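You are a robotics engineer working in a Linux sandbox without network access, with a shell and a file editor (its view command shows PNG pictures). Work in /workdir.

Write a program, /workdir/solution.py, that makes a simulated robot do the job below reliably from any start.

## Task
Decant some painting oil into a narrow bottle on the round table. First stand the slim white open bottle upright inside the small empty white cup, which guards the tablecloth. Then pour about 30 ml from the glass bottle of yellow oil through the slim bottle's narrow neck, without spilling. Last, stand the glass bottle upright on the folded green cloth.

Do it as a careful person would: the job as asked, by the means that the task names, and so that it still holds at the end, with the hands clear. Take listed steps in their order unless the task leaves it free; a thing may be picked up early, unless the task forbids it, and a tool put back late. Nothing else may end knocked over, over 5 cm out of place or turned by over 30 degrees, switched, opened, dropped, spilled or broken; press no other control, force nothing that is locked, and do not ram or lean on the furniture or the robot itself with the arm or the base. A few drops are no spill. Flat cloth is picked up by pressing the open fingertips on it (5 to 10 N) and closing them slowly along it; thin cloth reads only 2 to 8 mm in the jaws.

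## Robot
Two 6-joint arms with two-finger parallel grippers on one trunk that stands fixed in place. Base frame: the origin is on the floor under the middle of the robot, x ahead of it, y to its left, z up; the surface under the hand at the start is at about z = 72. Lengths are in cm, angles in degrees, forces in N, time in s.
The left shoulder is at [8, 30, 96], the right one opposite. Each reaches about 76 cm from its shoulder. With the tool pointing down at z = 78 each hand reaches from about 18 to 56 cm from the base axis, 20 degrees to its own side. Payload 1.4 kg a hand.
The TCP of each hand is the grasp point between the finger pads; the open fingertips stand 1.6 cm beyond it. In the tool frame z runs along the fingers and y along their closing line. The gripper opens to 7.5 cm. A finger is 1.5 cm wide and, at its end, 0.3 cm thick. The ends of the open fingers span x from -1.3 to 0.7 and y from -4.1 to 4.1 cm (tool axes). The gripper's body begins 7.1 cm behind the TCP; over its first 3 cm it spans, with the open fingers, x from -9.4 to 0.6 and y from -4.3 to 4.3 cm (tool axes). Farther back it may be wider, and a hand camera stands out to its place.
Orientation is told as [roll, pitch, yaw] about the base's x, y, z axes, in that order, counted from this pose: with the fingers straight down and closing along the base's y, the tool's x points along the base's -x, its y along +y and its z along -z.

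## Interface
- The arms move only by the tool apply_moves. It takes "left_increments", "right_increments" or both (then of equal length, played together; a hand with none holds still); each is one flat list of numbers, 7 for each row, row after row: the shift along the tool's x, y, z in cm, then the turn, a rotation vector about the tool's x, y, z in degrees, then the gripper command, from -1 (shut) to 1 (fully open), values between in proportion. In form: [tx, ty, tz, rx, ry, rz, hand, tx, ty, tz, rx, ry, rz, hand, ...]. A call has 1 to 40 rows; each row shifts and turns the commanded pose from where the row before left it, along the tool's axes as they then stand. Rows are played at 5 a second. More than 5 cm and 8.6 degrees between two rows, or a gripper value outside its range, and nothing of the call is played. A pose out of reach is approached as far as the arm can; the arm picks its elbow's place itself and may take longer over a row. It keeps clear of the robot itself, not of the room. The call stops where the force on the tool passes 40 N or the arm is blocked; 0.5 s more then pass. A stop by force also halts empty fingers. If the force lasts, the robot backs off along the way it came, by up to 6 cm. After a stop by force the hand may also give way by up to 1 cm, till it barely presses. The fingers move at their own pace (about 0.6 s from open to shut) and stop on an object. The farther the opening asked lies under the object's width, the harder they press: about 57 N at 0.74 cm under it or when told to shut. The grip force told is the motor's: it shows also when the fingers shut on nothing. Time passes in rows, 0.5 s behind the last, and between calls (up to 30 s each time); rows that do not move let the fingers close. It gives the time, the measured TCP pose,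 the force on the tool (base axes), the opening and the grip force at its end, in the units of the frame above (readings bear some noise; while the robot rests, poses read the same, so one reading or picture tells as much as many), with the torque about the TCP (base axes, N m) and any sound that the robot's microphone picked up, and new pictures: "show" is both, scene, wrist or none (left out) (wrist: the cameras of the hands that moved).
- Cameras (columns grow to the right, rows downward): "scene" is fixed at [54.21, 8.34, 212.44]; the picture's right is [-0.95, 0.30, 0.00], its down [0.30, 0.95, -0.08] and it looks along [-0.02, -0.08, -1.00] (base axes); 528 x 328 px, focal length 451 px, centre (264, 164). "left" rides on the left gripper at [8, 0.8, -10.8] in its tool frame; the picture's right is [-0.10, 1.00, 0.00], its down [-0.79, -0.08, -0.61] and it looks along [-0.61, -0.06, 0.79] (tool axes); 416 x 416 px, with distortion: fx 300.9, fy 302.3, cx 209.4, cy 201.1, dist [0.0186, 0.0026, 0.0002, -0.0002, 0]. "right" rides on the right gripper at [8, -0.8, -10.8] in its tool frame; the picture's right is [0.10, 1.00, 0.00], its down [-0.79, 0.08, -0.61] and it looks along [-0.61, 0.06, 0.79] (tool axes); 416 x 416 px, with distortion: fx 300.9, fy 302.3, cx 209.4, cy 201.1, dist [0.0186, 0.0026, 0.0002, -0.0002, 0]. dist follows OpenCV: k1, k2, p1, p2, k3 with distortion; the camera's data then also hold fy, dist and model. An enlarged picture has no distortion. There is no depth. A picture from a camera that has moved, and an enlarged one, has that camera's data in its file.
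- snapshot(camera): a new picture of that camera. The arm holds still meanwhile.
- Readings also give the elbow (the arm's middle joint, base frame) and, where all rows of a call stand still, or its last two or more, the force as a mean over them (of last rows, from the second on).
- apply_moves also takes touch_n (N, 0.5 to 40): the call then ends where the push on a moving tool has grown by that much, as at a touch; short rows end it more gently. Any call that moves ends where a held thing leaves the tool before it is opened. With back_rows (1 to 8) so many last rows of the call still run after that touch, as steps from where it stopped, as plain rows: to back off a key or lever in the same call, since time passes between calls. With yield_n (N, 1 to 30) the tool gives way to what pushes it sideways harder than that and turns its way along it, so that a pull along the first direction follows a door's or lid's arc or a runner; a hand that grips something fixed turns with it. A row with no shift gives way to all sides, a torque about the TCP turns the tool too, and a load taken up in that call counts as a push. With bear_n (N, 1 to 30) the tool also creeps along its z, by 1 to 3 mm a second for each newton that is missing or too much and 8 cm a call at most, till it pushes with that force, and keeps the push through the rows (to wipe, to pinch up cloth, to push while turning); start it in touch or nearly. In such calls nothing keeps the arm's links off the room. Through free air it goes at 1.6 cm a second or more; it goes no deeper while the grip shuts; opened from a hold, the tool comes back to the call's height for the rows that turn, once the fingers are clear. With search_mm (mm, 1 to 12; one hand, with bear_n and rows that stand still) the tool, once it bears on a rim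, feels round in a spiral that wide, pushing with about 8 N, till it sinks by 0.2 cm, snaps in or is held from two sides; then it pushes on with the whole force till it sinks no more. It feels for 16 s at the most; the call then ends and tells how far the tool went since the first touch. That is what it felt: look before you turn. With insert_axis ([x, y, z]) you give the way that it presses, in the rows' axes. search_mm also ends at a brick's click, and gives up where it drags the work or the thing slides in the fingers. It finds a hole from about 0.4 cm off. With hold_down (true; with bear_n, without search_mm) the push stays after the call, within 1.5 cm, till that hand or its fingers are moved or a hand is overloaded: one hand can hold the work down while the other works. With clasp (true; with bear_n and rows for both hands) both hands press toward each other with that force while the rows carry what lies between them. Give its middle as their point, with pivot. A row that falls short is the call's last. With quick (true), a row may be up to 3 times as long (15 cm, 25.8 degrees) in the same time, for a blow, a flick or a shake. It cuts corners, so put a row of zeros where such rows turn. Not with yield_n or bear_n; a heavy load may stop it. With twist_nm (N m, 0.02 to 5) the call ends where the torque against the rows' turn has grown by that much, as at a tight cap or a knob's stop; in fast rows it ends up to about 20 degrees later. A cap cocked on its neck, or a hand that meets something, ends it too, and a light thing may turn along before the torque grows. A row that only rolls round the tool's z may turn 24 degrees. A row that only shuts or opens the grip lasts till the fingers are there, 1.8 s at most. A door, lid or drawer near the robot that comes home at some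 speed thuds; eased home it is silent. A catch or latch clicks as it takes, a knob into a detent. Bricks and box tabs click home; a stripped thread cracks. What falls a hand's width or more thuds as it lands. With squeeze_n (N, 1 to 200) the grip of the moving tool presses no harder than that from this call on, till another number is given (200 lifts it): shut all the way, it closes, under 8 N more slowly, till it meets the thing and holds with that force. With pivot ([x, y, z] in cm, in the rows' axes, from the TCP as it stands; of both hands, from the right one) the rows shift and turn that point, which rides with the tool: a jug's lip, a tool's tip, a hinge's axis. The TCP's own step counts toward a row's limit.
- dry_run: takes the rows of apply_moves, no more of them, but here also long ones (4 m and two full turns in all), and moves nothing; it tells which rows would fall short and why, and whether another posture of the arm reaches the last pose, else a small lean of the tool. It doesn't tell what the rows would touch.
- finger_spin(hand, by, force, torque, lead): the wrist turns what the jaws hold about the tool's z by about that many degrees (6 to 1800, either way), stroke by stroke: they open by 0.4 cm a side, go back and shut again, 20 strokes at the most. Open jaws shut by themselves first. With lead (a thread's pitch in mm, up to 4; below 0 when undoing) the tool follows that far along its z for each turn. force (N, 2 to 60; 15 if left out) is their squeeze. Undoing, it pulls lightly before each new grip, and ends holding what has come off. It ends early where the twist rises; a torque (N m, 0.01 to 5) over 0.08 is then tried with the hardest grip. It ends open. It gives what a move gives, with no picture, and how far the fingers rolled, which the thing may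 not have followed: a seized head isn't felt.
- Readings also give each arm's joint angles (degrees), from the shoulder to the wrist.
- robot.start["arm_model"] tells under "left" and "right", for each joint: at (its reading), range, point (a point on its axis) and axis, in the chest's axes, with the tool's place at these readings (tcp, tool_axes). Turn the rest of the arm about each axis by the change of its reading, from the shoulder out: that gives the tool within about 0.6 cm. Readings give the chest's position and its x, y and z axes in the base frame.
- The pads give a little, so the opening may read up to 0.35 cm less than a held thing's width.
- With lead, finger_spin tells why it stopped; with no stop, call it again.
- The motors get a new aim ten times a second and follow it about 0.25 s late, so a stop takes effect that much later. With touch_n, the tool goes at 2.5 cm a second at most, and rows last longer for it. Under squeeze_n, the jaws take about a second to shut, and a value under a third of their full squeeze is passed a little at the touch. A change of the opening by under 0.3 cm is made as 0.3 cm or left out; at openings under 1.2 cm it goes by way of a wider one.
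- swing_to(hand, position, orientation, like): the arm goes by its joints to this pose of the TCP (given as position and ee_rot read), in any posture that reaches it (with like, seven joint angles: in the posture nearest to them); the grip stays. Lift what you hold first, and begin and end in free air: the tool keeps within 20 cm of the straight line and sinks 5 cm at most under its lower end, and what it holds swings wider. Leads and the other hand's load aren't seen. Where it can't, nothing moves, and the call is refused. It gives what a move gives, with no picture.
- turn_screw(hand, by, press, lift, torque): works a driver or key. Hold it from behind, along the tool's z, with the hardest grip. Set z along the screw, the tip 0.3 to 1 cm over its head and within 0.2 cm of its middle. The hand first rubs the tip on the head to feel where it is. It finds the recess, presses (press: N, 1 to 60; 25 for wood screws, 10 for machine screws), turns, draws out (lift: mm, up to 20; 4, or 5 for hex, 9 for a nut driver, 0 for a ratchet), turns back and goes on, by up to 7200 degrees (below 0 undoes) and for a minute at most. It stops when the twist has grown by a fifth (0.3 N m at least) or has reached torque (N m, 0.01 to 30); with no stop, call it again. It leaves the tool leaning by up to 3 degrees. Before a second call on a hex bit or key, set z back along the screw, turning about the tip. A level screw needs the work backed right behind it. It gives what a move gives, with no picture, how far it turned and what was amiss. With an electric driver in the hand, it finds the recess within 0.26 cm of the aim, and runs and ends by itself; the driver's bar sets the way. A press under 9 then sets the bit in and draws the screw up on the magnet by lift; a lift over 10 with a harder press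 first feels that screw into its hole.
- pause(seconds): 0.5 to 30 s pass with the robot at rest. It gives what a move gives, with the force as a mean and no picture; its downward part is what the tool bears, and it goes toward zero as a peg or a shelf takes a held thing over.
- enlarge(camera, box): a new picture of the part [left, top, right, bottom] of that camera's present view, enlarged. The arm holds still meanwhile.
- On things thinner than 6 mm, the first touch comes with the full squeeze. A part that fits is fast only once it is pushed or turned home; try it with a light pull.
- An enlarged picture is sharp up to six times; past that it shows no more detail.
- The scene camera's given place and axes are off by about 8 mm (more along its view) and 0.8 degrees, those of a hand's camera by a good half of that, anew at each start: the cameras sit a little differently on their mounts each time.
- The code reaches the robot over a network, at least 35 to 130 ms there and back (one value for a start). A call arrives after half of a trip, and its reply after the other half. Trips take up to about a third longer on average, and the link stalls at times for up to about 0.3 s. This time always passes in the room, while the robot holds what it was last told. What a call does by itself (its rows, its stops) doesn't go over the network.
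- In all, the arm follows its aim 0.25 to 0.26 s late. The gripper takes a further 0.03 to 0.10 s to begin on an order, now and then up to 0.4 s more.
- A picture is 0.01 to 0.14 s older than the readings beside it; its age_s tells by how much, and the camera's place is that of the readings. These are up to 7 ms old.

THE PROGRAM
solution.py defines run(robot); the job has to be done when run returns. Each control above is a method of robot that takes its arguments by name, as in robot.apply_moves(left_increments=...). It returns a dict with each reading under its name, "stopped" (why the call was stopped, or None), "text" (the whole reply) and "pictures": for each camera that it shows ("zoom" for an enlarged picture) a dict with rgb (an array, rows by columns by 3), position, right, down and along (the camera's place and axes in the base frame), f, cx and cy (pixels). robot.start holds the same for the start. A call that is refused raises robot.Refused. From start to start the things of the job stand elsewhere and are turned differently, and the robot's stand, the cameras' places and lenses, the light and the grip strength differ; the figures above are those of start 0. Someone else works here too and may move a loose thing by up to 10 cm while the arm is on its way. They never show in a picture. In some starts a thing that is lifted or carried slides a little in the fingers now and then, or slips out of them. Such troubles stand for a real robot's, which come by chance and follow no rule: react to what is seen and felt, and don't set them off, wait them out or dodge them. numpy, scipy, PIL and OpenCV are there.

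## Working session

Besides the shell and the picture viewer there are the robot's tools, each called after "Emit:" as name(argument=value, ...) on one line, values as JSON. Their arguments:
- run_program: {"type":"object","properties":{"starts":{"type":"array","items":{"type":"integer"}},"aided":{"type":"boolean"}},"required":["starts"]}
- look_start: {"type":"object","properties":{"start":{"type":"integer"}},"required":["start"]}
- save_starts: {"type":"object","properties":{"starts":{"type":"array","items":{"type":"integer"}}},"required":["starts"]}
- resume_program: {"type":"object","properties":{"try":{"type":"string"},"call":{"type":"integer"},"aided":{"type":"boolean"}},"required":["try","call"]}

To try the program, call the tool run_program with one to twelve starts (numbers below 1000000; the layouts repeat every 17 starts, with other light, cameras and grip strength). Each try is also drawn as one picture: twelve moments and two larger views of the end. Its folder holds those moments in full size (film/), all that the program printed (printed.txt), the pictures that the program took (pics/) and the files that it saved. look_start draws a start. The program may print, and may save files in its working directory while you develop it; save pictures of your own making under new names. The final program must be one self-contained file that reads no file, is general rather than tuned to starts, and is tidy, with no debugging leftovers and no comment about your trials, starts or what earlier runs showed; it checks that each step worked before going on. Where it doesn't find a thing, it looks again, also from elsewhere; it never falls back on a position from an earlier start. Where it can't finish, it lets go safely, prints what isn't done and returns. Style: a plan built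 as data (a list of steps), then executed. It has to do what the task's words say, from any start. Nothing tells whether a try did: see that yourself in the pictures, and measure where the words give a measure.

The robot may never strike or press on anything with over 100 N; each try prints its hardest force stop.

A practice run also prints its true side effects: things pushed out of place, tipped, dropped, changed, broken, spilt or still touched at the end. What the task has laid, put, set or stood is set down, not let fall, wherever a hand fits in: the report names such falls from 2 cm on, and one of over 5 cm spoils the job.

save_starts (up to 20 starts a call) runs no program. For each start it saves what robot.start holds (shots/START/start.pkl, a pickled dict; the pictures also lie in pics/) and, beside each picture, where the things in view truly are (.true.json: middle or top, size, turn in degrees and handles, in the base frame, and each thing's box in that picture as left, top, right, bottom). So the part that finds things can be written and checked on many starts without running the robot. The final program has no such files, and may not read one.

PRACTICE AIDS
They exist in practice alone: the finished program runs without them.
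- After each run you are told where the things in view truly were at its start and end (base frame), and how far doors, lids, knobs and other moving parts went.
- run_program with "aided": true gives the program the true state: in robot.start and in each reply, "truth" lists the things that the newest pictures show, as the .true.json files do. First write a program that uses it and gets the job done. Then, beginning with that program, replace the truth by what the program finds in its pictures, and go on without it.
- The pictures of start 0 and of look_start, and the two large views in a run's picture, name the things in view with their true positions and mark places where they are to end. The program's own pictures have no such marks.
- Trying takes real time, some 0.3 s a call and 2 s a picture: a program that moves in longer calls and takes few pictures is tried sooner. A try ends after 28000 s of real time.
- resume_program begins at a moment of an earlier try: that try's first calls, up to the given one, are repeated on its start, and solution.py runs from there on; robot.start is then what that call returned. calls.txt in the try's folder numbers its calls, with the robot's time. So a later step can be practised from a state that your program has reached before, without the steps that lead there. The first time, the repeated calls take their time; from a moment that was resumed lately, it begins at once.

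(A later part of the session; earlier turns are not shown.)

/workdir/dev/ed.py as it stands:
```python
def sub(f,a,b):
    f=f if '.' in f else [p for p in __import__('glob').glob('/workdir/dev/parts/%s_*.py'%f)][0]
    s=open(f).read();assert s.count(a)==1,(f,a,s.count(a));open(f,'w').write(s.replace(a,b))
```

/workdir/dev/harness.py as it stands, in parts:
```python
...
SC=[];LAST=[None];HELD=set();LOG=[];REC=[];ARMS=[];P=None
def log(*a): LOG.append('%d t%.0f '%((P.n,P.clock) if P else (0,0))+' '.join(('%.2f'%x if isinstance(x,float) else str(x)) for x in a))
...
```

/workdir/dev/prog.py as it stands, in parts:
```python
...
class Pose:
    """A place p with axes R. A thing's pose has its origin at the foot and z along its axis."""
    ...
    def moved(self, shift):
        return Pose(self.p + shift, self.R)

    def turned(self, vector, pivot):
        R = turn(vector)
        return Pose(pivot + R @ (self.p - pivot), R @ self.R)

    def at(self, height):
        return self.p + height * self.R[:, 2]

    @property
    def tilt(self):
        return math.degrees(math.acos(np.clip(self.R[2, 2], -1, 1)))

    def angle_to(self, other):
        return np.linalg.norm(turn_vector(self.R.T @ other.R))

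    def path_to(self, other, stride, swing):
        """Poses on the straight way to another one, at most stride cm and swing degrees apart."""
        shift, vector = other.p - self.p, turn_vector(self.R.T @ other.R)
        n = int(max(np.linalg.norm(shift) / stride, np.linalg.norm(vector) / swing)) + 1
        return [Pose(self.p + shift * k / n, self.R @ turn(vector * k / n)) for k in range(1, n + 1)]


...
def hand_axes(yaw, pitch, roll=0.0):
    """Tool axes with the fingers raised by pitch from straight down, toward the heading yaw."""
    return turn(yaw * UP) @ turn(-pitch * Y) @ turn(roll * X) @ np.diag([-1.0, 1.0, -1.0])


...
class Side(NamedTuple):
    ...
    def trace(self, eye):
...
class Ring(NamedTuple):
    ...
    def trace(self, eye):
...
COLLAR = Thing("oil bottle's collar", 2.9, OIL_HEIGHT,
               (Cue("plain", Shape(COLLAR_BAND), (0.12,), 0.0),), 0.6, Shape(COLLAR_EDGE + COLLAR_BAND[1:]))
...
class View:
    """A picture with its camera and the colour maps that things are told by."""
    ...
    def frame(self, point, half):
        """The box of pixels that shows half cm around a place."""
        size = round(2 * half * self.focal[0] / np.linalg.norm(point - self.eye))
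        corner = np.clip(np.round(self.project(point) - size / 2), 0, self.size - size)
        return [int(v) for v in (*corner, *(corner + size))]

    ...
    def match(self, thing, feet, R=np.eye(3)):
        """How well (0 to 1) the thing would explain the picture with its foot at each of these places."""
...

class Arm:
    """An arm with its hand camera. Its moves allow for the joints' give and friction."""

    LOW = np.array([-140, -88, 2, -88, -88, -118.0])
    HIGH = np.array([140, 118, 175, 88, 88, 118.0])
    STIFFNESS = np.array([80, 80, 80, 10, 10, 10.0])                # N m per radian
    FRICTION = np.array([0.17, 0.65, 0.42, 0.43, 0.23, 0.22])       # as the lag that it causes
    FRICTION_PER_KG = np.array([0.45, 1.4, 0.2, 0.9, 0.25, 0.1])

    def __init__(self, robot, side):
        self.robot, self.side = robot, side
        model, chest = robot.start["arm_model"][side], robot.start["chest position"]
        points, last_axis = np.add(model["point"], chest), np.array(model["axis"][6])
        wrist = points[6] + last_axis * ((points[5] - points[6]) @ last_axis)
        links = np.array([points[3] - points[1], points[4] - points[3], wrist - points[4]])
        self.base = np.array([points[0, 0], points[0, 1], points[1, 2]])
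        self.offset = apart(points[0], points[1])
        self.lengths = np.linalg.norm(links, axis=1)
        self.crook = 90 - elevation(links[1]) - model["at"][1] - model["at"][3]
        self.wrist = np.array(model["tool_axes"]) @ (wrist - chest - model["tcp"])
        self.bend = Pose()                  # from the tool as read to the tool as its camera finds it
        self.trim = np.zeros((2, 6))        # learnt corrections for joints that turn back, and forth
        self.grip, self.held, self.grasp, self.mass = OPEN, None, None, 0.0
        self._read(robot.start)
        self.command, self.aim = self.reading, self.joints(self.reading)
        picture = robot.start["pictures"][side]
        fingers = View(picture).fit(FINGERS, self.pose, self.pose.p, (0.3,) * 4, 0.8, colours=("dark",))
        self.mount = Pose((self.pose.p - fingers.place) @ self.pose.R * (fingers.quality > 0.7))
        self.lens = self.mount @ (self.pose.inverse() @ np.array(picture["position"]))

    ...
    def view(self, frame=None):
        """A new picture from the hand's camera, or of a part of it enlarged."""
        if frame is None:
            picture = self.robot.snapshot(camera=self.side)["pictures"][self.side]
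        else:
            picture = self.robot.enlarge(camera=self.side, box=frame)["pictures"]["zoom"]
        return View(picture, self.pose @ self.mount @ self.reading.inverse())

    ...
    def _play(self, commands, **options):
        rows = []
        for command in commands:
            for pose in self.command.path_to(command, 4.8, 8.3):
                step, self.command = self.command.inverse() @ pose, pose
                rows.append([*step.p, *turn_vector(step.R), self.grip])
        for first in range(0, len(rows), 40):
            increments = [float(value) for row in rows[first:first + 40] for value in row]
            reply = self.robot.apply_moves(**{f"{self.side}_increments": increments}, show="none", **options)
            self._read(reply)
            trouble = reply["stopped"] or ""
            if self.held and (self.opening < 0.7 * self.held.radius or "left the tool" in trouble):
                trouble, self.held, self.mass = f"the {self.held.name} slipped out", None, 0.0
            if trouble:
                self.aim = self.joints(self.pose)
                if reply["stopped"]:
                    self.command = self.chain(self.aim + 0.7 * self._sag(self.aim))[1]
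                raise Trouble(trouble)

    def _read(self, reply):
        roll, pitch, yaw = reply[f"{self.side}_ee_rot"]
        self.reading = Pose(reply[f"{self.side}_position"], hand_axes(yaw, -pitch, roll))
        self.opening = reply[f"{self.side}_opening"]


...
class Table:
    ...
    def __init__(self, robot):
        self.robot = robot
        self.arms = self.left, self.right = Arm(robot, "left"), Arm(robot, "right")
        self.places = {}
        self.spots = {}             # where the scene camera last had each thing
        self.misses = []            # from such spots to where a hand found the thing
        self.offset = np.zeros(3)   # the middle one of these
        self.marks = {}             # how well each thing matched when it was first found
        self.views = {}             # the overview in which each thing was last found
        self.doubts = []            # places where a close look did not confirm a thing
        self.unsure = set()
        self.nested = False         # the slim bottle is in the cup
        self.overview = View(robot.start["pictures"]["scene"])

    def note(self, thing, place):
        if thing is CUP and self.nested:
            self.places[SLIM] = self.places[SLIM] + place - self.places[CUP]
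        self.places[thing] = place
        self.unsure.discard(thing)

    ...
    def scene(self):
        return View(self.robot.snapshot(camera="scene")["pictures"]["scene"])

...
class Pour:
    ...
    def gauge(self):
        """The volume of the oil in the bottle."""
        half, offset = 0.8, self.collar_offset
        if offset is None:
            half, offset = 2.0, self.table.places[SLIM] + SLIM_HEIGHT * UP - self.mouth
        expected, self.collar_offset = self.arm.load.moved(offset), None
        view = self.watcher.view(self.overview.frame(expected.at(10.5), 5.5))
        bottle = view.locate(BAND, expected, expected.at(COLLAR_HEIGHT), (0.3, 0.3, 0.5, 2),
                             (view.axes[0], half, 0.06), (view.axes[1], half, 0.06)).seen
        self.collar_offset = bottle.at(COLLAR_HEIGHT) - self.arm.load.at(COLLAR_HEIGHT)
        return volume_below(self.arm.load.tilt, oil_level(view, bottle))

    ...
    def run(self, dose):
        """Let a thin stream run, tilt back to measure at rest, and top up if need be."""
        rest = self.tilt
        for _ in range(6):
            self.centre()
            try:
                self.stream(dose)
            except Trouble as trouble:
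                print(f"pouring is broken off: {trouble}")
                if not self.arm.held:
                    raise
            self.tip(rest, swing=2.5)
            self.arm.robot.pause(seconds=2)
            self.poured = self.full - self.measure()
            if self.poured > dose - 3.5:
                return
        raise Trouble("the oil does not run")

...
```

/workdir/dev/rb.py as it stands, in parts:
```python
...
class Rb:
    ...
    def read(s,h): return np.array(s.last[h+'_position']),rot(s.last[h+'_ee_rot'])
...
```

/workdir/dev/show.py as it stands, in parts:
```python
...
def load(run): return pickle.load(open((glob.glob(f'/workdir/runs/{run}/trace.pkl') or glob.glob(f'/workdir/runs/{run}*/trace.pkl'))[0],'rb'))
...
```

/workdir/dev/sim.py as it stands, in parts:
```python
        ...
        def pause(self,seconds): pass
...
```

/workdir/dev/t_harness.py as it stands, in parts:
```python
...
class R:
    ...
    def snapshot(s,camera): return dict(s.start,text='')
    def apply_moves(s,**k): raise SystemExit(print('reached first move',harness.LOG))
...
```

```bash
cd /workdir/dev; cat parts/g_job.py; cat harness.py ed.py stub.py build.sh
```

```text
# ---------------------------------------------------------------- the job

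def front_grasps(arm, point):
    """Fingers pointing away from the shoulder and slanting down, the camera below them."""
    for swerve, pitch in product(range(-40, 41, 10), range(45, 81, 5)):
        R = hand_axes(bearing(point - arm.base) + swerve, pitch)
        yield abs(swerve) / 100 + (pitch - 45) / 80, Pose(point, R)


def side_grasps(arm, point):
    """Fingers pointing to the robot's left and slanting down, the camera over the bottle's mouth."""
    for yaw, slant in product(range(50, 141, 2), (42, 36, 48)):
        yield abs(slant - 42) / 20 + abs(yaw - 90) / 200, Pose(point, hand_axes(yaw + 180, slant - 90))


def holds_to_pour(arm):
    """Whether the held bottle's mouth points to the camera's side of the hand."""
    return arm.grasp.R[0, 2] > 0


def spots_around(place, radius):
    """Pairs of a penalty and a place to set something down."""
    return [(0.0, place)] + [(0.3, place + radius * heading(angle)) for angle in range(0, 360, 60)]


def track_slim(arm, view):
    """Follow the slim bottle as it turns in the fingers, by its flanks."""
    flanks = view.fit(SLIM_FLANKS, arm.load, arm.pose.p, (0.3, 0.3, 0.1, 6), 0.7)
    if flanks.quality > 0.6 and np.linalg.norm(flanks.seen.p - arm.load.p) > 0.7:
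        arm.hold_at(flanks.seen)


class Job(Table):
    """The steps of the job, and what has been done of it."""

    def __init__(self, robot):
        super().__init__(robot)
        self.origins, self.stood, self.poured = {}, set(), 0.0
        self.upset = self.clear = False

    def pick(self, arm, thing, grasps, lift):
        """Close in on a thing with a look at each stage, grip it and lift it."""
        def choose(reluctance):
            options = ((penalty + reluctance * pose.angle_to(arm.pose),
                        [backed(pose, 10), backed(pose, 5), pose, pose.moved(lift * UP)], pose)
                       for penalty, pose in grasps(arm, self.places[thing] + thing.grip_height * UP))
            return self.choose(arm, options, f"take the {thing.name}", spare=(thing,))

        self.inspect(arm, thing)
        grasp = choose(0)
        for _ in range(4):
            self.travel(arm, backed(grasp, 10))
            arm.level_by(self.sight(arm, thing, 3.0, 2.5).seen)
            grasp = choose(1 / 30)
            if grasp.angle_to(arm.pose) < 10 and np.linalg.norm(backed(grasp, 10).p - arm.pose.p) < 3:
                break
        else:
            raise Trouble(f"the hand does not line up with the {thing.name}")
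        grasp = grasp.moved(-self.places[thing])
        for distance, half, lean in ((5, 1.5, 1.0), (0, 1.0, 0.3)):
            arm.line(backed(grasp, distance).moved(self.places[thing]))
            arm.level_by(self.sight(arm, thing, half, lean).seen)
        self.anchor(thing)
        arm.line(grasp.moved(self.places[thing]))
        arm.close_on(thing, Pose(self.places[thing]))
        self.origins[thing] = self.places.pop(thing)
        arm.line(arm.pose_at(arm.aim).moved(lift * UP), stride=0.8)

    def carry_to(self, arm, spots, height, spare=()):
        """Bring the held thing upright to height above one of the spots (penalty, foot), turned as suits the arm."""
        def options():
            for (penalty, foot), yaw in product(spots, range(0, 360, 4)):
                pose = Pose(foot, turn(yaw * UP)) @ arm.grasp.inverse()
                crosswise = abs(bearing(pose.R[:, 2]) - bearing(foot - arm.base))
                swing = np.abs(arm.joints(pose) - arm.aim).max()
                yield penalty + crosswise / 100 + max(0, swing - 90) / 30, [pose.moved(height * UP), pose.moved(3 * UP)], pose

        pose = self.choose(arm, options(), f"set the {arm.held.name} down", spare)
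        self.travel(arm, pose.moved(height * UP))

    def let_go(self, arm):
        self.places[arm.held] = arm.load.p
        arm.release()
        arm.back_off()

    def put_back(self, arm):
        origin = self.origins[arm.held]
        if arm.held is OIL and not holds_to_pour(arm):
            spots = list(self.free_spots(origin + 13 * heading(bearing(arm.base - origin))))
        else:
            spots = [(0.0, origin), *self.free_spots(origin)]
        self.carry_to(arm, spots, 6)
        arm.lower(arm.load.p[2] - TABLE)
        self.let_go(arm)

    def poor_holds(self):
        """The arms whose fingers have slid onto a bottle's shoulder, or that cannot pour as they hold."""
        return [arm for arm in self.arms if arm.held
                and (arm.opening < 2 * arm.held.radius - 0.55 or arm.held is OIL and not holds_to_pour(arm))]

    def change_hold(self):
        self.put_back(self.poor_holds()[0])

    def pick_slim(self):
        self.pick(self.left, SLIM, front_grasps, 11.0)

    def lower_slim(self):
        arm = self.left
        self.inspect(arm, CUP, 28, 38, 10)
        track_slim(arm, arm.view())
        floor = self.places[CUP] + CUP_FLOOR * UP
        self.carry_to(arm, [(0, floor)], 9.5, spare=(CUP,))
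        arm.line(arm.pose_at(arm.aim).moved(-5.5 * UP), 0.6)
        for _ in range(4):
            view = arm.view()
            track_slim(arm, view)
            cup = view.locate(RIM, Pose(self.places[CUP]), arm.pose.p, (1, 1, 0.6, 0.5), *box(2, 1.2, 0.2))
            self.places[CUP] = cup.place
            miss = (cup.place - arm.load.p) * [1, 1, 0]
            if np.linalg.norm(miss) < 0.45:
                break
            arm.line(arm.pose_at(arm.aim).moved(miss), 0.4)
        else:
            raise Trouble("the slim bottle does not line up with the cup")
        self.anchor(CUP)
        arm.lower(arm.load.p[2] - cup.place[2] - CUP_FLOOR)
        self.nested = True
        self.let_go(arm)

    def check_slim(self, arm):
        """See that the slim bottle stands upright in the cup."""
        view = arm.view()
        cup = self.sight(arm, CUP, 4, view=view)
        expected = Pose(cup.seen.at(CUP_FLOOR), cup.seen.R)
        bottle = view.locate(NECK, expected, expected.p, (0.7, 0.7, 0.2, 2), *box(1.5, 0, 0.3)).seen
        self.places[SLIM] = cup.place + (bottle.p - cup.seen.p) @ cup.seen.R
        if (cup.seen.inverse() @ bottle).tilt > 7:
            raise Trouble("the slim bottle leans in the cup")

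    def confirm_slim(self):
        for distance, rise in ((29, 28), (33, 40), (33, 18)):
            self.take_viewpoint(self.left, self.places[CUP] + 8 * UP, distance, rise, 5, subject=(CUP, SLIM))
            try:
                self.check_slim(self.left)
            except Trouble as trouble:
                print(f"looking again: {trouble}")
                continue
            self.stood.add(SLIM)
            return
        self.nested = False
        self.unsure.add(SLIM)
        raise Trouble("the slim bottle does not stand in the cup")

    def pick_oil(self):
        """Take the oil bottle from the side; if it stands too far off for that, from the front, to bring it nearer."""
        self.park(self.left)
        try:
            self.pick(self.right, OIL, side_grasps, 7.0)
        except OutOfReach:
            self.pick(self.right, OIL, front_grasps, 7.0)
        else:
            track_collar(self.right, self.right.view())

    def pour(self):
        self.watch()
        for _ in range(2):
            pour = Pour(self, self.right, self.left)
            pour.post_watcher()
            self.left.level_by(self.sight(self.left, CUP, 4).seen)
        pour = Pour(self, self.right, self.left)
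        pour.approach()
        try:
            pour.settle()
            pour.run(DOSE - self.poured)
        finally:
            self.poured += pour.poured
            if self.right.held:
                pour.withdraw()

    def check_cloth(self):
        """See, past the hand, that no green has turned to bare tablecloth around the cloth, nor the reverse."""
        points = grid(self.places[CLOTH] - self.offset, (X, 18, 1), (Y, 18, 1))
        then, now = (view.sample(view.maps["green"], points) for view in (self.views[CLOTH], self.scene()))
        if np.sum(then * now < -0.6) > 25:
            self.unsure.add(CLOTH)
            raise Trouble("the green cloth has been moved")

    def stand_oil(self):
        arm = self.right
        self.watch()
        top = self.places[CLOTH] + CLOTH.height * UP
        self.carry_to(arm, spots_around(top + 0.7 * heading(bearing(self.CENTRE - top)), 2.0), 7)
        self.check_cloth()
        track_collar(arm, arm.view())
        arm.lower(arm.load.p[2] - TABLE - CLOTH.height)
        self.check_cloth()
        self.let_go(arm)
        if self.sight(arm, OIL, 2).seen.tilt > 12:
            raise Trouble("the oil bottle does not stand upright")
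        self.stood.add(OIL)

    def clear_hands(self):
        for arm in self.arms:
            if not arm.held:
                self.park(arm)
        self.clear = True

    def regroup(self):
        """After a setback: free the fingers, lift what is held and clear the view."""
        for arm in self.arms:
            if not arm.held and arm.grip == SHUT:
                arm.release()
            if arm.held:
                clearance = TABLE + 9 - arm.load.p[2]
                if clearance > 0:
                    arm.line(arm.pose_at(arm.aim).moved(clearance * UP), 0.8)
                self.carry_to(arm, spots_around(arm.base * [0, 0.7, 0] + [37, 0, TABLE], 4.0), 12)
            else:
                if arm.pose.p[2] < TABLE + 16:
                    arm.back_off()
                self.park(arm)
        self.upset = False

    def give_up(self):
        for arm in self.arms:
            for act in (self.put_back,) * bool(arm.held) + (self.park,):
                try:
                    act(arm)
                except (Trouble, self.robot.Refused) as trouble:
                    print(f"the {arm.side} hand stays where it is: {trouble}")
                    break


class Step(NamedTuple):
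    name: str
    act: Callable
    done: Callable


PLAN = [
    Step("free the hands after a setback", Job.regroup, lambda job: not job.upset),
    Step("find the things", Job.survey, lambda job: not job.missing()),
    Step("set a bottle down to take it anew", Job.change_hold, lambda job: not job.poor_holds()),
    Step("pick up the slim bottle", Job.pick_slim, lambda job: job.left.held is SLIM or job.nested),
    Step("stand the slim bottle in the cup", Job.lower_slim, lambda job: job.nested),
    Step("see that it stands upright", Job.confirm_slim, lambda job: SLIM in job.stood),
    Step("pick up the oil bottle", Job.pick_oil, lambda job: job.right.held is OIL or OIL in job.stood),
    Step("pour 30 ml into the slim bottle", Job.pour, lambda job: job.poured > DOSE - 4),
    Step("stand the oil bottle on the cloth", Job.stand_oil, lambda job: OIL in job.stood),
    Step("take the hands clear", Job.clear_hands, lambda job: job.clear),
]


def run(robot):
    """Work at the first step of the plan that is not done, until all are or one keeps failing."""
    job, setbacks = Job(robot), Counter()
    while open_steps := [step for step in PLAN if not step.done(job)]:
        step = open_steps[0]
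        if setbacks[step] >= 5:
            job.give_up()
            print("not done:", "; ".join(step.name for step in open_steps))
            return
        print(step.name)
        try:
            step.act(job)
        except (Trouble, robot.Refused) as trouble:
            print(f"setback: {trouble}")
            setbacks[step] += 1
            job.upset = True
    print(f"done, with about {job.poured:.0f} ml poured")
"""Runs prog.run with logging: trace.txt (text), trace.pkl (pictures and arguments), ov/*.png (overlays)."""
import pickle,os,sys,time,traceback
import prog
from prog import *
from draw import overlay
np.set_printoptions(suppress=True,linewidth=220,precision=2)
NAMES={SLIM:'empty var',CUP:'mixing',OIL:'linseed',CLOTH:'folded',NECK:'empty var',COLLAR:'linseed',BAND:'linseed',RIM:'mixing'}
class Proxy:
    Refused=None
    def __init__(s,r):
        s.r=r;s.start=r.start;s.Refused=r.Refused;s.truth={};s.n=0;s.clock=0;s.note(r.start)
    def note(s,rep):
        s.clock=rep.get('clock',s.clock)
        for t in rep.get('truth') or []:
            if 'centre' in t and t['name'].startswith(tuple(NAMES.values())):
                o=s.truth.get(t['name']);s.truth[t['name']]=t
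                held=[a.held for a in ARMS if a.held]
                if o and not any(t['name'].startswith(NAMES[h]) for h in held):
                    d=np.subtract(t['centre'],o['centre'])
                    if np.linalg.norm(d)>0.5 or abs(t.get('tilt',0)-o.get('tilt',0))>3: log('MOVED',t['name'],np.array(o['centre']),'->',np.array(t['centre']),'tilt',t.get('tilt'))
    def T(s,th):
        t=[t for k,t in s.truth.items() if k.startswith(NAMES[th])];return t[0] if t else None
    def __getattr__(s,k):
        f=getattr(s.r,k)
        def g(**kw):
            rep=f(**kw);s.n+=1;s.note(rep)
            extra=[l for l in rep['text'].split('\n') if any(w in l for w in('reach','stopped','sound','heard','thud'))]
            if extra: log('   TEXT',*extra)
            return rep
        return g
SC=[];LAST=[None];HELD=set();LOG=[];REC=[];ARMS=[];P=None
def log(*a): LOG.append('%d t%.0f '%((P.n,P.clock) if P else (0,0))+' '.join(('%.2f'%x if isinstance(x,float) else str(x)) for x in a))
def wrap(cls,name):
    def deco(f):
        old=getattr(cls,name);setattr(cls,name,lambda *a,**k:f(old,*a,**k))
    return deco
DONE=False
def install():
    @wrap(View,'__init__')
    def _(old,s,picture,correction=Pose()):
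        old(s,picture,correction);LAST[0]=s;s.pic=picture;s.corr=correction;s.n=P.n;s.marks=[];REC.append(dict(n=P.n,pic=picture,corr=(correction.p,correction.R),marks=s.marks,truth=dict(P.truth)))
    @wrap(View,'fit')
    def _(old,s,*a,**k):
        s.lastfit=old(s,*a,**k);s.fits=getattr(s,'fits',[])+[s.lastfit];return s.lastfit
    @wrap(View,'match')
    def _(old,s,*a,**k):
        r=old(s,*a,**k);s.lastscore=r.max();return r
    @wrap(View,'locate')
    def _(old,s,thing,expected,pivot,spread,*axes):
        s.fits=[];f=None
        try: f=old(s,thing,expected,pivot,spread,*axes);return f
        finally:
            f=f or max(s.fits,key=lambda x:x.quality);key=[k for k,v in vars(prog).items() if v is thing][0]
            s.marks.append(dict(thing=key,expected=(expected.p,expected.R),pivot=pivot,spread=spread,axes=axes,seen=(f.seen.p,f.seen.R),q=f.quality,score=s.lastscore))
            t=P.T(thing);tr=''
            if t and thing in(SLIM,CUP,OIL,RIM): tr='true-place %s'%(np.array([*t['centre'][:2],t['foot_top_z'][0]])-f.place)
            log('  see',key,'sc',float(s.lastscore),'q',float(f.quality),'(%s)'%' '.join('%.2f'%x.quality for x in s.fits),'d',f.place-expected.p,'lean',turn_vector(f.seen.R@expected.R.T).round(1),tr)
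    @wrap(Arm,'__init__')
    def _(old,s,*a):
        old(s,*a);ARMS.append(s);log('mount',s.side,s.mount.p)
    @wrap(Arm,'follow')
    def _(old,s,path,learn=True):
        try: return old(s,path,learn)
        finally: log(s.side[0],len(path),'at',s.pose.p.round(1),'err',s.pose.p-s.pose_at(path[-1]).p,'dq',(s.joints(s.pose)-path[-1]).round(1),'sl %.0f'%s.slack(path[-1]),'op',s.opening,*(('T',np.array(P.T(s.held)['centre']),P.T(s.held).get('tilt')) if s.held and P.T(s.held) else ()))
    @wrap(Arm,'close_on')
    def _(old,s,*a):
        try: return old(s,*a)
        finally: log('GRIP',s.opening,s.grasp and s.grasp.inverse().p,'bend',turn_vector(s.bend.R))
    def where(s):
        return ['%s %s%s'%(t.name[:4],s.places[t][:2].round(1),'e%s'%(np.array(P.T(t)['centre'][:2])-s.places[t][:2]).round(1) if P.T(t) else '') for t in s.loose() if t in s.places]
    @wrap(Table,'_search')
    def _(old,s,view,thing,*a):
        r=old(s,view,thing,*a);SC.append('%.2f'%r[0]);view.marks.append(dict(spot=r[1]-a[1],name=[k for k,v in vars(prog).items() if v is thing][0]));return r
    for nm in('survey','watch'):
        @wrap(Table,nm)
        def _(old,s,nm=nm):
            SC.clear()
            try: old(s)
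            finally: log(nm,*SC,*where(s))
    prog.PLAN[1]=prog.PLAN[1]._replace(act=Table.survey)
    @wrap(Job,'check_cloth')
    def _(old,s):
        try: old(s)
        finally:
            pts=grid(s.places[CLOTH]-s.offset,(X,18,1),(Y,18,1));a,b=(v.sample(v.maps['green'],pts) for v in (s.views[CLOTH],LAST[0]))
            log('CLOTH changed',int(np.sum(a*b<-0.6)),'green',int(np.sum(b>0.5)),'true',P.T(CLOTH) and np.subtract(P.T(CLOTH)['centre'],P.T(OIL)['centre']));LAST[0].marks.append(dict(spot=s.places[CLOTH]-s.offset,name='CLOTH'))
    @wrap(Arm,'view')
    def _(old,s,frame=None):
        v=old(s,frame);t=s.held and P.T(s.held)
        if t and frame is None:
            h=(s.load.inverse()@np.array(t['centre']))-s.held.height/2*UP;log('  inhand true-own',h,'tilt',t['tilt'],'own %.0f'%s.load.tilt)
        return v
    oldt=prog.track_slim
    def ts(arm,view):
        E=arm.load;oldt(arm,view);f=view.lastfit;log('  flanks q',float(f.quality),'foot',(f.seen.p-E.p)@E.R,'d',(f.place-E.p)@E.R)
    prog.track_slim=ts
    @wrap(Arm,'hold_at')
    def _(old,s,pose):
        g=s.grasp;old(s,pose)
        if g is not None and s.held in HELD:
            d=s.grasp.inverse().p-g.inverse().p
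            if np.linalg.norm(d)>0.3 or g.angle_to(s.grasp)>2: log('SLID',s.held.name,d,float(g.angle_to(s.grasp)))
        HELD.add(s.held)
    @wrap(Pour,'aim')
    def _(old,s,*a):
        r=old(s,*a);B=s.arm.load;F=turn(s.course*UP);t,m=P.T(OIL),P.T(SLIM);tr=''
        if t and m:
            Bt=Pose(R=turn(bearing(B.R[:,2])*UP)@turn(t['tilt']*Y));Bt=Bt.moved(np.array(t['centre'])-Bt.at(7.15));tr='true %s tilt %s'%((lip_of(Bt)-m['centre']-7.5*UP)@F,t['tilt'])
        log('AIM gap',(lip_of(B)-s.mouth)@F,'tilt %.1f'%B.tilt,'mouth',s.mouth,tr);return r
    oldl=prog.oil_level
    def lvl(view,b):
        r=oldl(view,b);view.marks.append(dict(level=r,bottle=(b.p,b.R)));return r
    prog.oil_level=lvl
    @wrap(Pour,'gauge')
    def _(old,s):
        r=old(s);t=s.arm.load.tilt;L=LAST[0].marks[-1]['level'];log('GAUGE tilt %.1f level %.2f head %.2f V %.1f'%(t,L,L-brim(t),r),'off',s.collar_offset,'poured %.1f'%(s.full-r) if s.full else '');return r
    @wrap(Pour,'approach')
    def _(old,s):
        log('STANCE',s.course,s.twist,s.first_tilt,'watch',s.watcher.pose@s.watcher.lens-s.table.places[SLIM]-15*UP);return old(s)
    prog.print=lambda *a:(log('##',*a),print(*a) if ':' in a[0] or a[0].startswith('done') else 0)
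def run(robot):
    global P,DONE
    P=Proxy(robot);LOG.clear();REC.clear();ARMS.clear();HELD.clear()
    if not DONE:
        install();DONE=True
        if os.path.exists('/workdir/dev/extra.py'): exec(open('/workdir/dev/extra.py').read(),globals())
    try: prog.run(P)
    except Exception: log(traceback.format_exc());print(traceback.format_exc()[-300:])
    finally:
        open('trace.txt','w').write('\n'.join(LOG)+'\n');pickle.dump(REC,open('trace.pkl','wb'))
def sub(f,a,b):
    f=f if '.' in f else [p for p in __import__('glob').glob('/workdir/dev/parts/%s_*.py'%f)][0]
    s=open(f).read();assert s.count(a)==1,(f,a,s.count(a));open(f,'w').write(s.replace(a,b))
import sys
sys.path.insert(0,'/workdir/dev')
from harness import run
#!/bin/bash
cd /workdir/dev; cat parts/*.py > prog.py
```

```bash
cd /workdir/dev; python - <<'E'
from ed import sub
sub('b','''        rise = np.repeat((eye[:, 2:] - self.h) / (np.hypot(eye[:, :1], eye[:, 1:2]) + 1e-6), n, 1)
''','''        far = np.hypot(eye[:, :1], eye[:, 1:2]) + 1e-6
        rise = np.repeat((eye[:, 2:] - self.h) / far, n, 1)
''')
sub('b','"hole": (rise > 0.3, -radial)','"hole": (rise > np.minimum(0.3, far / 70), -radial)')
E
./build.sh; cat t_replay.py; cat multi.py; cat t_harness.py; time python t_replay.py '02[045]' SLIM NECK | tail -40
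```

```text
"""t_replay.py GLOB THINGS: rerun the recorded locates; quality and shift against the record."""
import glob,sys
from show import *
np.set_printoptions(suppress=True,precision=2,linewidth=200)
S={}
for f in sorted(glob.glob('/workdir/runs/%s*/trace.pkl'%sys.argv[1])):
    for r in pickle.load(open(f,'rb')):
        for m in r['marks']:
            if m.get('thing') in sys.argv[2:]:
                v=View(r['pic'],Pose(*r['corr']));E=Pose(*m['expected']);th=getattr(prog,m['thing']);tag='%s/%d %s'%(f.split('/')[-2],r['n'],m['thing'])
                try: s=v.locate(th,E,m['pivot'],m['spread'],*m['axes'])
                except Trouble: print(tag,'FAIL was %.2f'%m['q']);continue
                d=s.seen.at(th.height)-Pose(*m['seen']).at(th.height);S.setdefault(m['thing'],[]).append([m['q'],s.quality,*d])
                if np.linalg.norm(d)>0.2 or s.quality<0.62: print(tag,'q %.2f was %.2f'%(s.quality,m['q']),d)
for k,a in S.items(): print(k,len(a),'median',np.median(a,0),'min',np.min(a,0))
"""multi.py cols scale RUN:n[,n..] ...   (prefix r to rerun locate)"""
import sys
from replay import *
ims=[]
for a in sys.argv[3:]:
    run,ns=a.lstrip('r').split('=');R=load(run.replace('/','_start'))
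    for r in select(R,ns.split(',')):
        if a[0]=='r': redo(r)
        ims.append(draw(r,float(sys.argv[2])*(416/528 if r['pic']['rgb'].shape[1]==528 else 1)))
sheet(ims,int(sys.argv[1]))
import pickle,json,os,harness
os.chdir('/tmp')
class R:
    start=pickle.load(open('/workdir/shots/0/start.pkl','rb'));Refused=KeyError
    j=json.load(open('/workdir/shots/0/pics/000_scene.true.json'));start['truth']=j if isinstance(j,list) else j['things']
    def snapshot(s,camera): return dict(s.start,text='')
    def apply_moves(s,**k): raise SystemExit(print('reached first move',harness.LOG))
harness.run(R())
020_start0/8 SLIM q 0.84 was 0.74 [ 0.01 -0.01  0.65]
020_start0/51 NECK q 0.90 was 0.58 [ 0.03 -0.06 -0.25]
025_start105/33 NECK q 0.89 was 0.65 [-0.26  0.11 -0.29]
025_start109/10 SLIM q 0.82 was 0.75 [-0.02  0.   -0.21]
025_start110/8 SLIM q 0.87 was 0.62 [ 0.11 -0.15 -0.32]
025_start110/35 NECK q 0.84 was 0.68 [-0.33  0.12 -0.3 ]
025_start111/8 SLIM q 0.88 was 0.65 [ 0.05 -0.04  0.35]
025_start111/65 NECK FAIL was 0.25
025_start111/70 NECK FAIL was 0.24
025_start111/75 NECK FAIL was 0.34
025_start112/4 SLIM q 0.99 was 0.46 [-3.84  1.82 -1.07]
025_start112/72 NECK q 0.91 was 0.67 [-0.03  0.1  -0.23]
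025_start112/76 NECK FAIL was 0.33
025_start112/78 NECK q 0.93 was 0.22 [-4.03  3.98 -5.14]
025_start118/6 SLIM q 0.92 was 0.76 [ 0.06 -0.02  0.64]
025_start118/77 NECK q 0.82 was 0.80 [ 0.01 -0.01 -0.25]
025_start118/83 NECK q 0.80 was 0.61 [-0.03  0.01 -0.35]
025_start118/86 NECK q 0.79 was 0.55 [ 0.01 -0.01 -0.25]
025_start118/106 NECK q 0.82 was 0.86 [ 0.01 -0.01 -0.24]
025_start118/109 NECK q 0.79 was 0.63 [ 0.15 -0.02 -0.18]
SLIM 38 median [ 0.76  0.9   0.02 -0.01  0.  ] min [ 0.46  0.68 -3.84 -0.15 -1.07]
NECK 140 median [0.82 0.87 0.   0.   0.  ] min [ 0.22  0.63 -4.03 -0.06 -5.14]
real	1m50.430s
user	1m36.637s
sys	0m6.693s
```

```bash
cd /workdir/dev; python t_harness.py | tail -2 | cut -c1-300; python t_replay.py '02[0-5]' COLLAR | tail -30; python multi.py 3 1.2 r025/118=89,93,95
```

```text
reached first move ['0 t0 mount left [ 0.39 -0.51 -0.3 ]', '0 t0 mount right [-0.33  0.52  0.61]', '0 t0 ## find the things', '1 t0 survey 0.63 0.81 0.92 0.85 oil  [45.5  9.5]e[ 1.1 -0.2] cup [58.5 11.5]e[ 0.9 -0.2] slim [68. 18.]e[0.7 0. ] gree [ 53. -10.]e[ 1.2 -0.3]', '1 t0 ## pick up the slim bo
025_start105/153 COLLAR q 0.89 was 0.88 [ 0.42 -0.   -0.01]
025_start118/93 COLLAR q 0.69 was 0.61 [ 0.72 -0.46 -0.23]
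COLLAR 159 median [0.87 0.89 0.   0.   0.  ] min [ 0.61  0.69 -0.02 -0.46 -0.23]
93 COLLAR q 0.69 (was 0.61) d [ 0.27 -0.2  -0.44] top moved [ 0.72 -0.46 -0.23] 0.10s
93 NECK q 0.78 (was 0.78) d [ 0.04 -0.01 -0.13] top moved [0. 0. 0.] 0.59s
95 COLLAR q 0.72 (was 0.70) d [ 0.47 -0.32  0.19] top moved [ 0. -0.  0.] 0.09s
95 NECK q 0.79 (was 0.79) d [ 0.12 -0.09 -0.03] top moved [0. 0. 0.] 0.65s
```

View /workdir/dev/m.png

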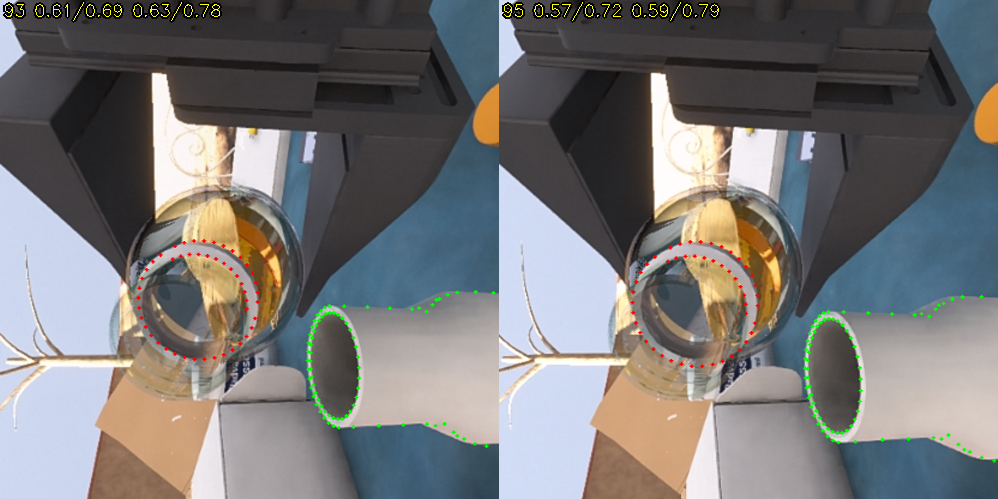

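```bash
cd /workdir/dev; cat > t_col3.py <<'E'
import glob,sys
from show import *
np.set_printoptions(suppress=True,precision=2,linewidth=200)
rows=[]
for f in sorted(glob.glob('/workdir/runs/02[0-5]*/trace.pkl')):
    for r in pickle.load(open(f,'rb')):
        for m in r['marks']:
            if m.get('thing')=='COLLAR':
                v=View(r['pic'],Pose(*r['corr']));E=Pose(*m['expected']);S=Pose(*m['seen'])
                x,y,z=E.R.T
                sh=[0*x,0.3*x,-0.3*x,0.3*y,-0.3*y,0.4*z,-0.4*z]
                sc=[v.match(COLLAR,np.array([E.p+s]),E.R)[0] for s in sh]
                ss=v.match(COLLAR,np.array([S.p]),S.R)[0]
                d=(S.at(12.1)-E.at(12.1))@E.R
                rows.append([*sc,ss,*d])
                if np.linalg.norm(d)>0.15: print(f.split('/')[-2],r['n'],'tilt %.0f'%E.tilt,'d',d,'q %.2f'%m['q'],'seen %.2f'%ss,np.array(sc))
rows=np.array(rows);print(np.percentile(rows,[5,50,95],axis=0))
E
python t_col3.py
```

```text
020_start4 57 tilt 58 d [ 0.27  0.02 -0.21] q 0.95 seen 0.65 [0.1  0.62 0.1  0.1  0.1  0.1  0.1 ]
020_start4 111 tilt 1 d [ 0.04 -0.05 -0.33] q 0.97 seen 0.44 [0.1  0.1  0.1  0.1  0.1  0.1  0.27]
022_start17 57 tilt 64 d [-0.08  0.02 -0.15] q 0.83 seen 0.54 [0.44 0.1  0.1  0.1  0.1  0.5  0.1 ]
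023_start17 81 tilt 58 d [ 0.03 -0.19 -0.13] q 0.93 seen 0.60 [0.17 0.1  0.1  0.1  0.24 0.1  0.2 ]
023_start17 83 tilt 77 d [-0.08  0.35  0.23] q 0.88 seen 0.62 [0.1 0.1 0.1 0.1 0.1 0.1 0.1]
023_start17 86 tilt 76 d [ 0.04 -0.15 -0.07] q 0.85 seen 0.57 [0.31 0.1  0.1  0.1  0.13 0.1  0.32]
024_start17 60 tilt 63 d [ 0.05 -0.03 -0.15] q 0.77 seen 0.57 [0.48 0.1  0.1  0.1  0.1  0.1  0.59]
024_start17 119 tilt 0 d [0.08 0.07 0.18] q 0.97 seen 0.60 [0.31 0.1  0.1  0.1  0.1  0.27 0.18]
025_start105 147 tilt 81 d [ 0.07  0.13 -0.04] q 0.87 seen 0.91 [0.26 0.1  0.1  0.2  0.1  0.1  0.25]
025_start105 183 tilt 0 d [ 0.02 -0.1   0.17] q 0.98 seen 0.68 [0.44 0.1  0.1  0.1  0.1  0.46 0.18]
025_start112 67 tilt 1 d [0.01 0.25 0.01] q 0.96 seen 0.59 [0.1  0.1  0.1  0.58 0.1  0.1  0.1 ]
025_start118 43 tilt 0 d [-0.07  0.76  0.01] q 0.96 seen 0.57 [0.1 0.1 0.1 0.1 0.1 0.1 0.1]
025_start118 52 tilt 64 d [ 0.02  0.11 -0.13] q 0.84 seen 0.61 [0.3  0.1  0.1  0.27 0.11 0.29 0.1 ]
025_start118 65 tilt 74 d [ 0.11  0.03 -0.16] q 0.82 seen 0.58 [0.4  0.1  0.1  0.1  0.1  0.1  0.46]
025_start118 71 tilt 78 d [-0.09 -0.06  0.18] q 0.81 seen 0.59 [0.1  0.1  0.18 0.14 0.1  0.25 0.1 ]
025_start118 93 tilt 72 d [ 0.01 -0.37  0.42] q 0.61 seen 0.59 [0.1  0.1  0.1  0.1  0.53 0.1  0.1 ]
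025_start118 95 tilt 72 d [ 0.02  0.37 -0.48] q 0.70 seen 0.59 [0.1  0.1  0.1  0.45 0.1  0.1  0.1 ]
025_start118 109 tilt 80 d [-0.08  0.02  0.13] q 0.77 seen 0.63 [0.1  0.1  0.28 0.1  0.1  0.58 0.1 ]
[[ 0.1   0.1   0.1   0.1   0.1   0.1   0.1   0.54 -0.07 -0.07 -0.13]
 [ 0.55  0.1   0.1   0.1   0.1   0.51  0.22  0.63 -0.    0.01 -0.  ]
 [ 0.86  0.1   0.1   0.21  0.13  0.8   0.61  0.91  0.08  0.11  0.08]]
```

```bash
cd /workdir; grep -E '^(8[6-9]|9[0-7]) ' runs/025_start118/trace.txt | cut -c1-200; sed -n 86,96p runs/025_start118/calls.txt | cut -c1-200; python - <<'E'
import pickle
s=pickle.load(open('/workdir/shots/0/start.pkl','rb'));print(s.keys())
E
ls runs/025_start118 runs/025_start118/pics | head -30
```

```text
86 t154   inhand true-own [-0.02 -1.8  -0.71] tilt 81 own 80
86 t154   see COLLAR sc 0.60 q 0.76 (0.76 0.76) d [ 0.   -0.02  0.01] lean [0. 0. 0.] 
86 t154   see NECK sc 0.68 q 0.55 (0.49 0.55) d [ 0.04 -0.13 -0.07] lean [-1.3 -0.5 -0. ] 
86 t154 AIM gap [-0.3  -0.23  1.32] tilt 79.8 mouth [64.74 14.46 89.77] true [-0.12 -0.27  1.63] tilt 81
87 t154   see BAND sc 0.97 q 1.00 (1.00 1.00) d [-0.01 -0.   -0.03] lean [-0.2 -0.3  0. ] 
87 t154 GAUGE tilt 79.8 level -0.41 head 0.32 V 165.5 off [-0.31 -0.18 -1.33] poured 28.7
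88 t157 r 4 at [70.6 10.3 89.8] err [0.04 0.05 0.78] dq [ 0.1 -0.6  0.1 -0.2 -0.2  0. ] sl 9 op 5.72 T [71.2  9.8 88.6] 73
90 t160   see BAND sc 0.96 q 0.95 (0.95 0.43) d [-0.12 -0.04 -0.48] lean [-0.1 -0.3  0.2] 
90 t160 GAUGE tilt 71.9 level -1.04 head -0.64 V 173.7 off [-0.42 -0.23 -1.8 ] poured 20.5
91 t160   see BAND sc 0.98 q 0.94 (0.94 0.94) d [-0.    0.01 -0.  ] lean [-0.2 -0.3  0.2] 
91 t160 GAUGE tilt 71.9 level -1.04 head -0.64 V 173.7 off [-0.43 -0.22 -1.81] poured 20.5
92 t160   see BAND sc 0.95 q 0.94 (0.94 0.97) d [-0.    0.01 -0.  ] lean [-0.1 -0.3  0.1] 
92 t160 GAUGE tilt 71.9 level -1.03 head -0.63 V 174.2 off [-0.43 -0.21 -1.81] poured 20.0
93 t160   inhand true-own [ 0.14 -2.14 -1.04] tilt 73 own 72
93 t160   see COLLAR sc 0.61 q 0.61 (0.61 0.44) d [-0.44  0.26 -0.21] lean [-0. -0.  0.] 
93 t160 SLID oil bottle [-0.01  0.36 -0.42] 0.02
93 t160   see NECK sc 0.63 q 0.78 (0.78 0.78) d [ 0.04 -0.01 -0.13] lean [-0.6  1.4 -0. ] 
93 t160 AIM gap [0.12 0.01 1.87] tilt 71.9 mouth [64.78 14.44 89.64] true [-0.19  0.09  1.84] tilt 73
94 t163 r 1 at [71.  10.1 89.2] err [-0.14  0.12  0.1 ] dq [ 0.1 -0.5  0.5  0.2  0.   0. ] sl 7 op 5.72 T [71.5  9.6 88. ] 73
95 t163   inhand true-own [-0.   -1.47 -1.38] tilt 73 own 72
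95 t163   see COLLAR sc 0.57 q 0.70 (0.70 0.45) d [ 0.47 -0.32  0.19] lean [ 0.   0.1 -0. ] 
95 t163 SLID oil bottle [-0.02 -0.36  0.48] 0.04
95 t163   see NECK sc 0.59 q 0.79 (0.79 0.79) d [ 0.12 -0.09 -0.03] lean [-0.8  1.3  0. ] 
95 t163 AIM gap [-0.69 -0.03  1.55] tilt 71.5 mouth [64.9  14.35 89.6 ] true [-0.58 -0.06  1.54] tilt 73
96 t165 r 2 at [70.7 10.  88.6] err [-0.1  -0.09 -0.53] dq [ 0.   0.   0.7 -0.  -0.2  0.2] sl 8 op 5.72 T [71.3  9.5 87.5] 75
97 t165   inhand true-own [ 0.01 -1.79 -0.93] tilt 75 own 74
97 t165   see COLLAR sc 0.63 q 0.76 (0.76 0.76) d [0.01 0.05 0.01] lean [-0.  0. -0.] 
97 t165   see NECK sc 0.77 q 0.83 (0.66 0.83) d [-0.08  0.16 -0.02] lean [-0.6  1.4 -0. ] 
97 t165 AIM gap [-0.59  0.17  0.74] tilt 73.7 mouth [64.82 14.52 89.58] true [-0.44  0.09  0.79] tilt 75
86 154.7 s snapshot
87 155.2 s enlarge
88 157.4 s apply_moves
89 160.0 s pause
90 160.1 s enlarge
91 160.5 s enlarge
92 160.9 s enlarge
93 161.2 s snapshot
94 162.9 s apply_moves
95 163.0 s snapshot
96 165.0 s apply_moves
dict_keys(['stopped', 'text', 'clock', 'left_position', 'left_ee_rot', 'left_ft_force', 'left_ft_torque', 'left_opening', 'left_grip_force', 'left_joint angles', 'left_elbow', 'right_position', 'right_ee_rot', 'right_ft_force', 'right_ft_torque', 'right_opening', 'right_grip_force', 'right_joint angles', 'right_elbow', 'chest position', 'chest axes', 'pictures', 'arm_model'])
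runs/025_start118:
calls.txt
film
film.png
pics
printed.txt
solution.py
trace.pkl
trace.txt

runs/025_start118/pics:
000_left.json
000_left.png
000_right.json
000_right.png
000_scene.json
000_scene.png
001_scene.json
001_scene.png
004_scene.json
004_scene.png
005_left.json
005_left.png
008_left.json
008_left.png
010_left.json
010_left.png
013_left.json
013_left.png
020_scene.json
```

```bash
cd /workdir/dev; python - <<'E'
from ed import sub
sub('d','''class Arm:
    """An arm with its hand camera.''','''class Link:
    """Passes calls on to the robot and keeps its newest readings."""

    def __init__(self, robot):
        self.robot, self.readings = robot, dict(robot.start)

    def call(self, control, **arguments):
        reply = getattr(self.robot, control)(**arguments)
        self.readings.update(reply)
        return reply


class Arm:
    """An arm with its hand camera.''')
sub('d','''    def __init__(self, robot, side):
        self.robot, self.side = robot, side
        model, chest = robot.start["arm_model"][side], robot.start["chest position"]
''','''    def __init__(self, link, side):
        self.link, self.side = link, side
        model, chest = link.readings["arm_model"][side], link.readings["chest position"]
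''')
sub('d','''        self._read(robot.start)
''','')
sub('d','picture = robot.start["pictures"][side]','picture = link.readings["pictures"][side]')
sub('d','''    @property
    def pose(self):
''','''    @property
    def reading(self):
        roll, pitch, yaw = self.link.readings[f"{self.side}_ee_rot"]
        return Pose(self.link.readings[f"{self.side}_position"], hand_axes(yaw, -pitch, roll))

    @property
    def opening(self):
        return self.link.readings[f"{self.side}_opening"]

    @property
    def pose(self):
''')
sub('d','self.robot.snapshot(camera=self.side)','self.link.call("snapshot", camera=self.side)')
sub('d','self.robot.enlarge(camera=self.side, box=frame)','self.link.call("enlarge", camera=self.side, box=frame)')
sub('d','''self.robot.apply_moves(**{f"{self.side}_increments": increments}, show="none", **options)
            self._read(reply)
''','''self.link.call("apply_moves", **{f"{self.side}_increments": increments}, show="none", **options)
''')
s=open('parts/d_arm.py').read();i=s.index('\n    def _read(');open('parts/d_arm.py','w').write(s[:i])
sub('e','''        self.robot = robot
        self.arms = self.left, self.right = Arm(robot, "left"), Arm(robot, "right")
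''','''        self.link = Link(robot)
        self.arms = self.left, self.right = Arm(self.link, "left"), Arm(self.link, "right")
''')
sub('e','self.robot.snapshot(camera="scene")','self.link.call("snapshot", camera="scene")')
sub('f','self.arm.robot.pause(seconds=2)','self.table.link.call("pause", seconds=2)')
sub('f','''        expected, self.collar_offset = self.arm.load.moved(offset), None
        view = self.watcher.view(self.overview.frame(expected.at(10.5), 5.5))
''','''        view = self.watcher.view(self.overview.frame(self.arm.load.at(10.5) + offset, 5.5))
        expected, self.collar_offset = self.arm.load.moved(offset), None
''')
sub('g','self.robot.Refused','self.link.robot.Refused')
sub('harness.py',"rep=f(**kw);s.n+=1;s.note(rep)","rep=f(**kw);s.n+=1;s.note(rep)\n            if k not in KEYS: KEYS.add(k);log('KEYS',k,'right_position' in rep,'left_position' in rep,rep.get('right_ee_rot'))")
sub('harness.py',"SC=[];","KEYS=set();SC=[];")
E
./build.sh; tail -5 parts/d_arm.py; python t_harness.py | tail -2 | cut -c1-300; cat brief.py; grep -n "robot" prog.py
```

```text
            if trouble:
                self.aim = self.joints(self.pose)
                if reply["stopped"]:
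                    self.command = self.chain(self.aim + 0.7 * self._sag(self.aim))[1]
                raise Trouble(trouble)
reached first move ['0 t0 mount left [ 0.39 -0.51 -0.3 ]', '0 t0 mount right [-0.33  0.52  0.61]', '0 t0 ## find the things', '1 t0 KEYS snapshot True True [-0.3, 0.1, 0.0]', '1 t0 survey 0.63 0.81 0.92 0.85 oil  [45.5  9.5]e[ 1.1 -0.2] cup [58.5 11.5]e[ 0.9 -0.2] slim [68. 18.]e[0.7 0. ] gree [ 53.
"""brief.py RUN...: the gist of traces."""
import sys,glob,re
import numpy as np
np.set_printoptions(suppress=True,precision=2,linewidth=200)
def nums(s): return [float(x) for x in re.findall(r'-?\d+\.?\d*',s)]
for run in sys.argv[1:]:
  for f in sorted(glob.glob(f'/workdir/runs/{run}*/trace.txt'),key=lambda f:nums(f)):
    L=open(f).read().split('\n');print('=====',f.split('/')[-2],*[l for l in L if re.match(r'\d+ t\d+',l)][-1].split()[:2],*[' '.join(l.split()[3:6]) for l in L if 'STANCE' in l],'grips',*['%.2f@%.1f'%(nums(l)[2],nums(l)[5]) for l in L if 'GRIP' in l and len(nums(l))>8])
    G=[];A=[];Q={};head=-9;first=None
    for l in L:
        if any(k in l for k in('MOVED','TEXT','Error','SLID','CLOTH ch')) or ('##' in l and ':' in l): print('  ',l[:170])
        m=re.search(r'see (\w+) sc ([\d.]+) q ([\d.]+)',l)
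        if m: Q.setdefault(m[1],[]).append((float(m[3]),float(m[2]),l.split()[0]))
        if 'GAUGE' in l and l[0].isdigit():
            G.append(nums(l[l.index('tilt'):]))
            if G[-1][2]>0.15 and last: A.append(last)
        if 'AIM' in l and 'true' in l and l[0].isdigit():
            v=nums(l[l.index('gap'):]);last=v[:4]+v[7:11];first=first or last
    print('   q',' '.join('%s %.2f@%s/%.2f'%(k,min(v)[0],min(v)[2],min(x[1] for x in v)) for k,v in Q.items()))
    if G: print('   V',' '.join('%.0f:%.0f'%(x[0],x[3]) for x in G),'maxhead %.2f'%max(x[2] for x in G))
    if A:
        a=np.array(A);print('   gap',a[:,4:7].mean(0),'min',a[:,4:7].min(0),'max',a[:,4:7].max(0),'true-own',(a[:,4:8]-a[:,:4]).mean(0),'first',np.array(first[4:7]))
3:Lengths are in cm, angles in degrees and volumes in ml; places are in the robot's base frame.
457:    """Passes calls on to the robot and keeps its newest readings."""
459:    def __init__(self, robot):
460:        self.robot, self.readings = robot, dict(robot.start)
463:        reply = getattr(self.robot, control)(**arguments)
690:    def __init__(self, robot):
691:        self.link = Link(robot)
702:        self.overview = View(robot.start["pictures"]["scene"])
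1121:    """Fingers pointing to the robot's left and slanting down, the camera over the bottle's mouth."""
1146:    def __init__(self, robot):
1147:        super().__init__(robot)
1339:                except (Trouble, self.link.robot.Refused) as trouble:
1364:def run(robot):
1366:    job, setbacks = Job(robot), Counter()
1376:        except (Trouble, robot.Refused) as trouble:
```

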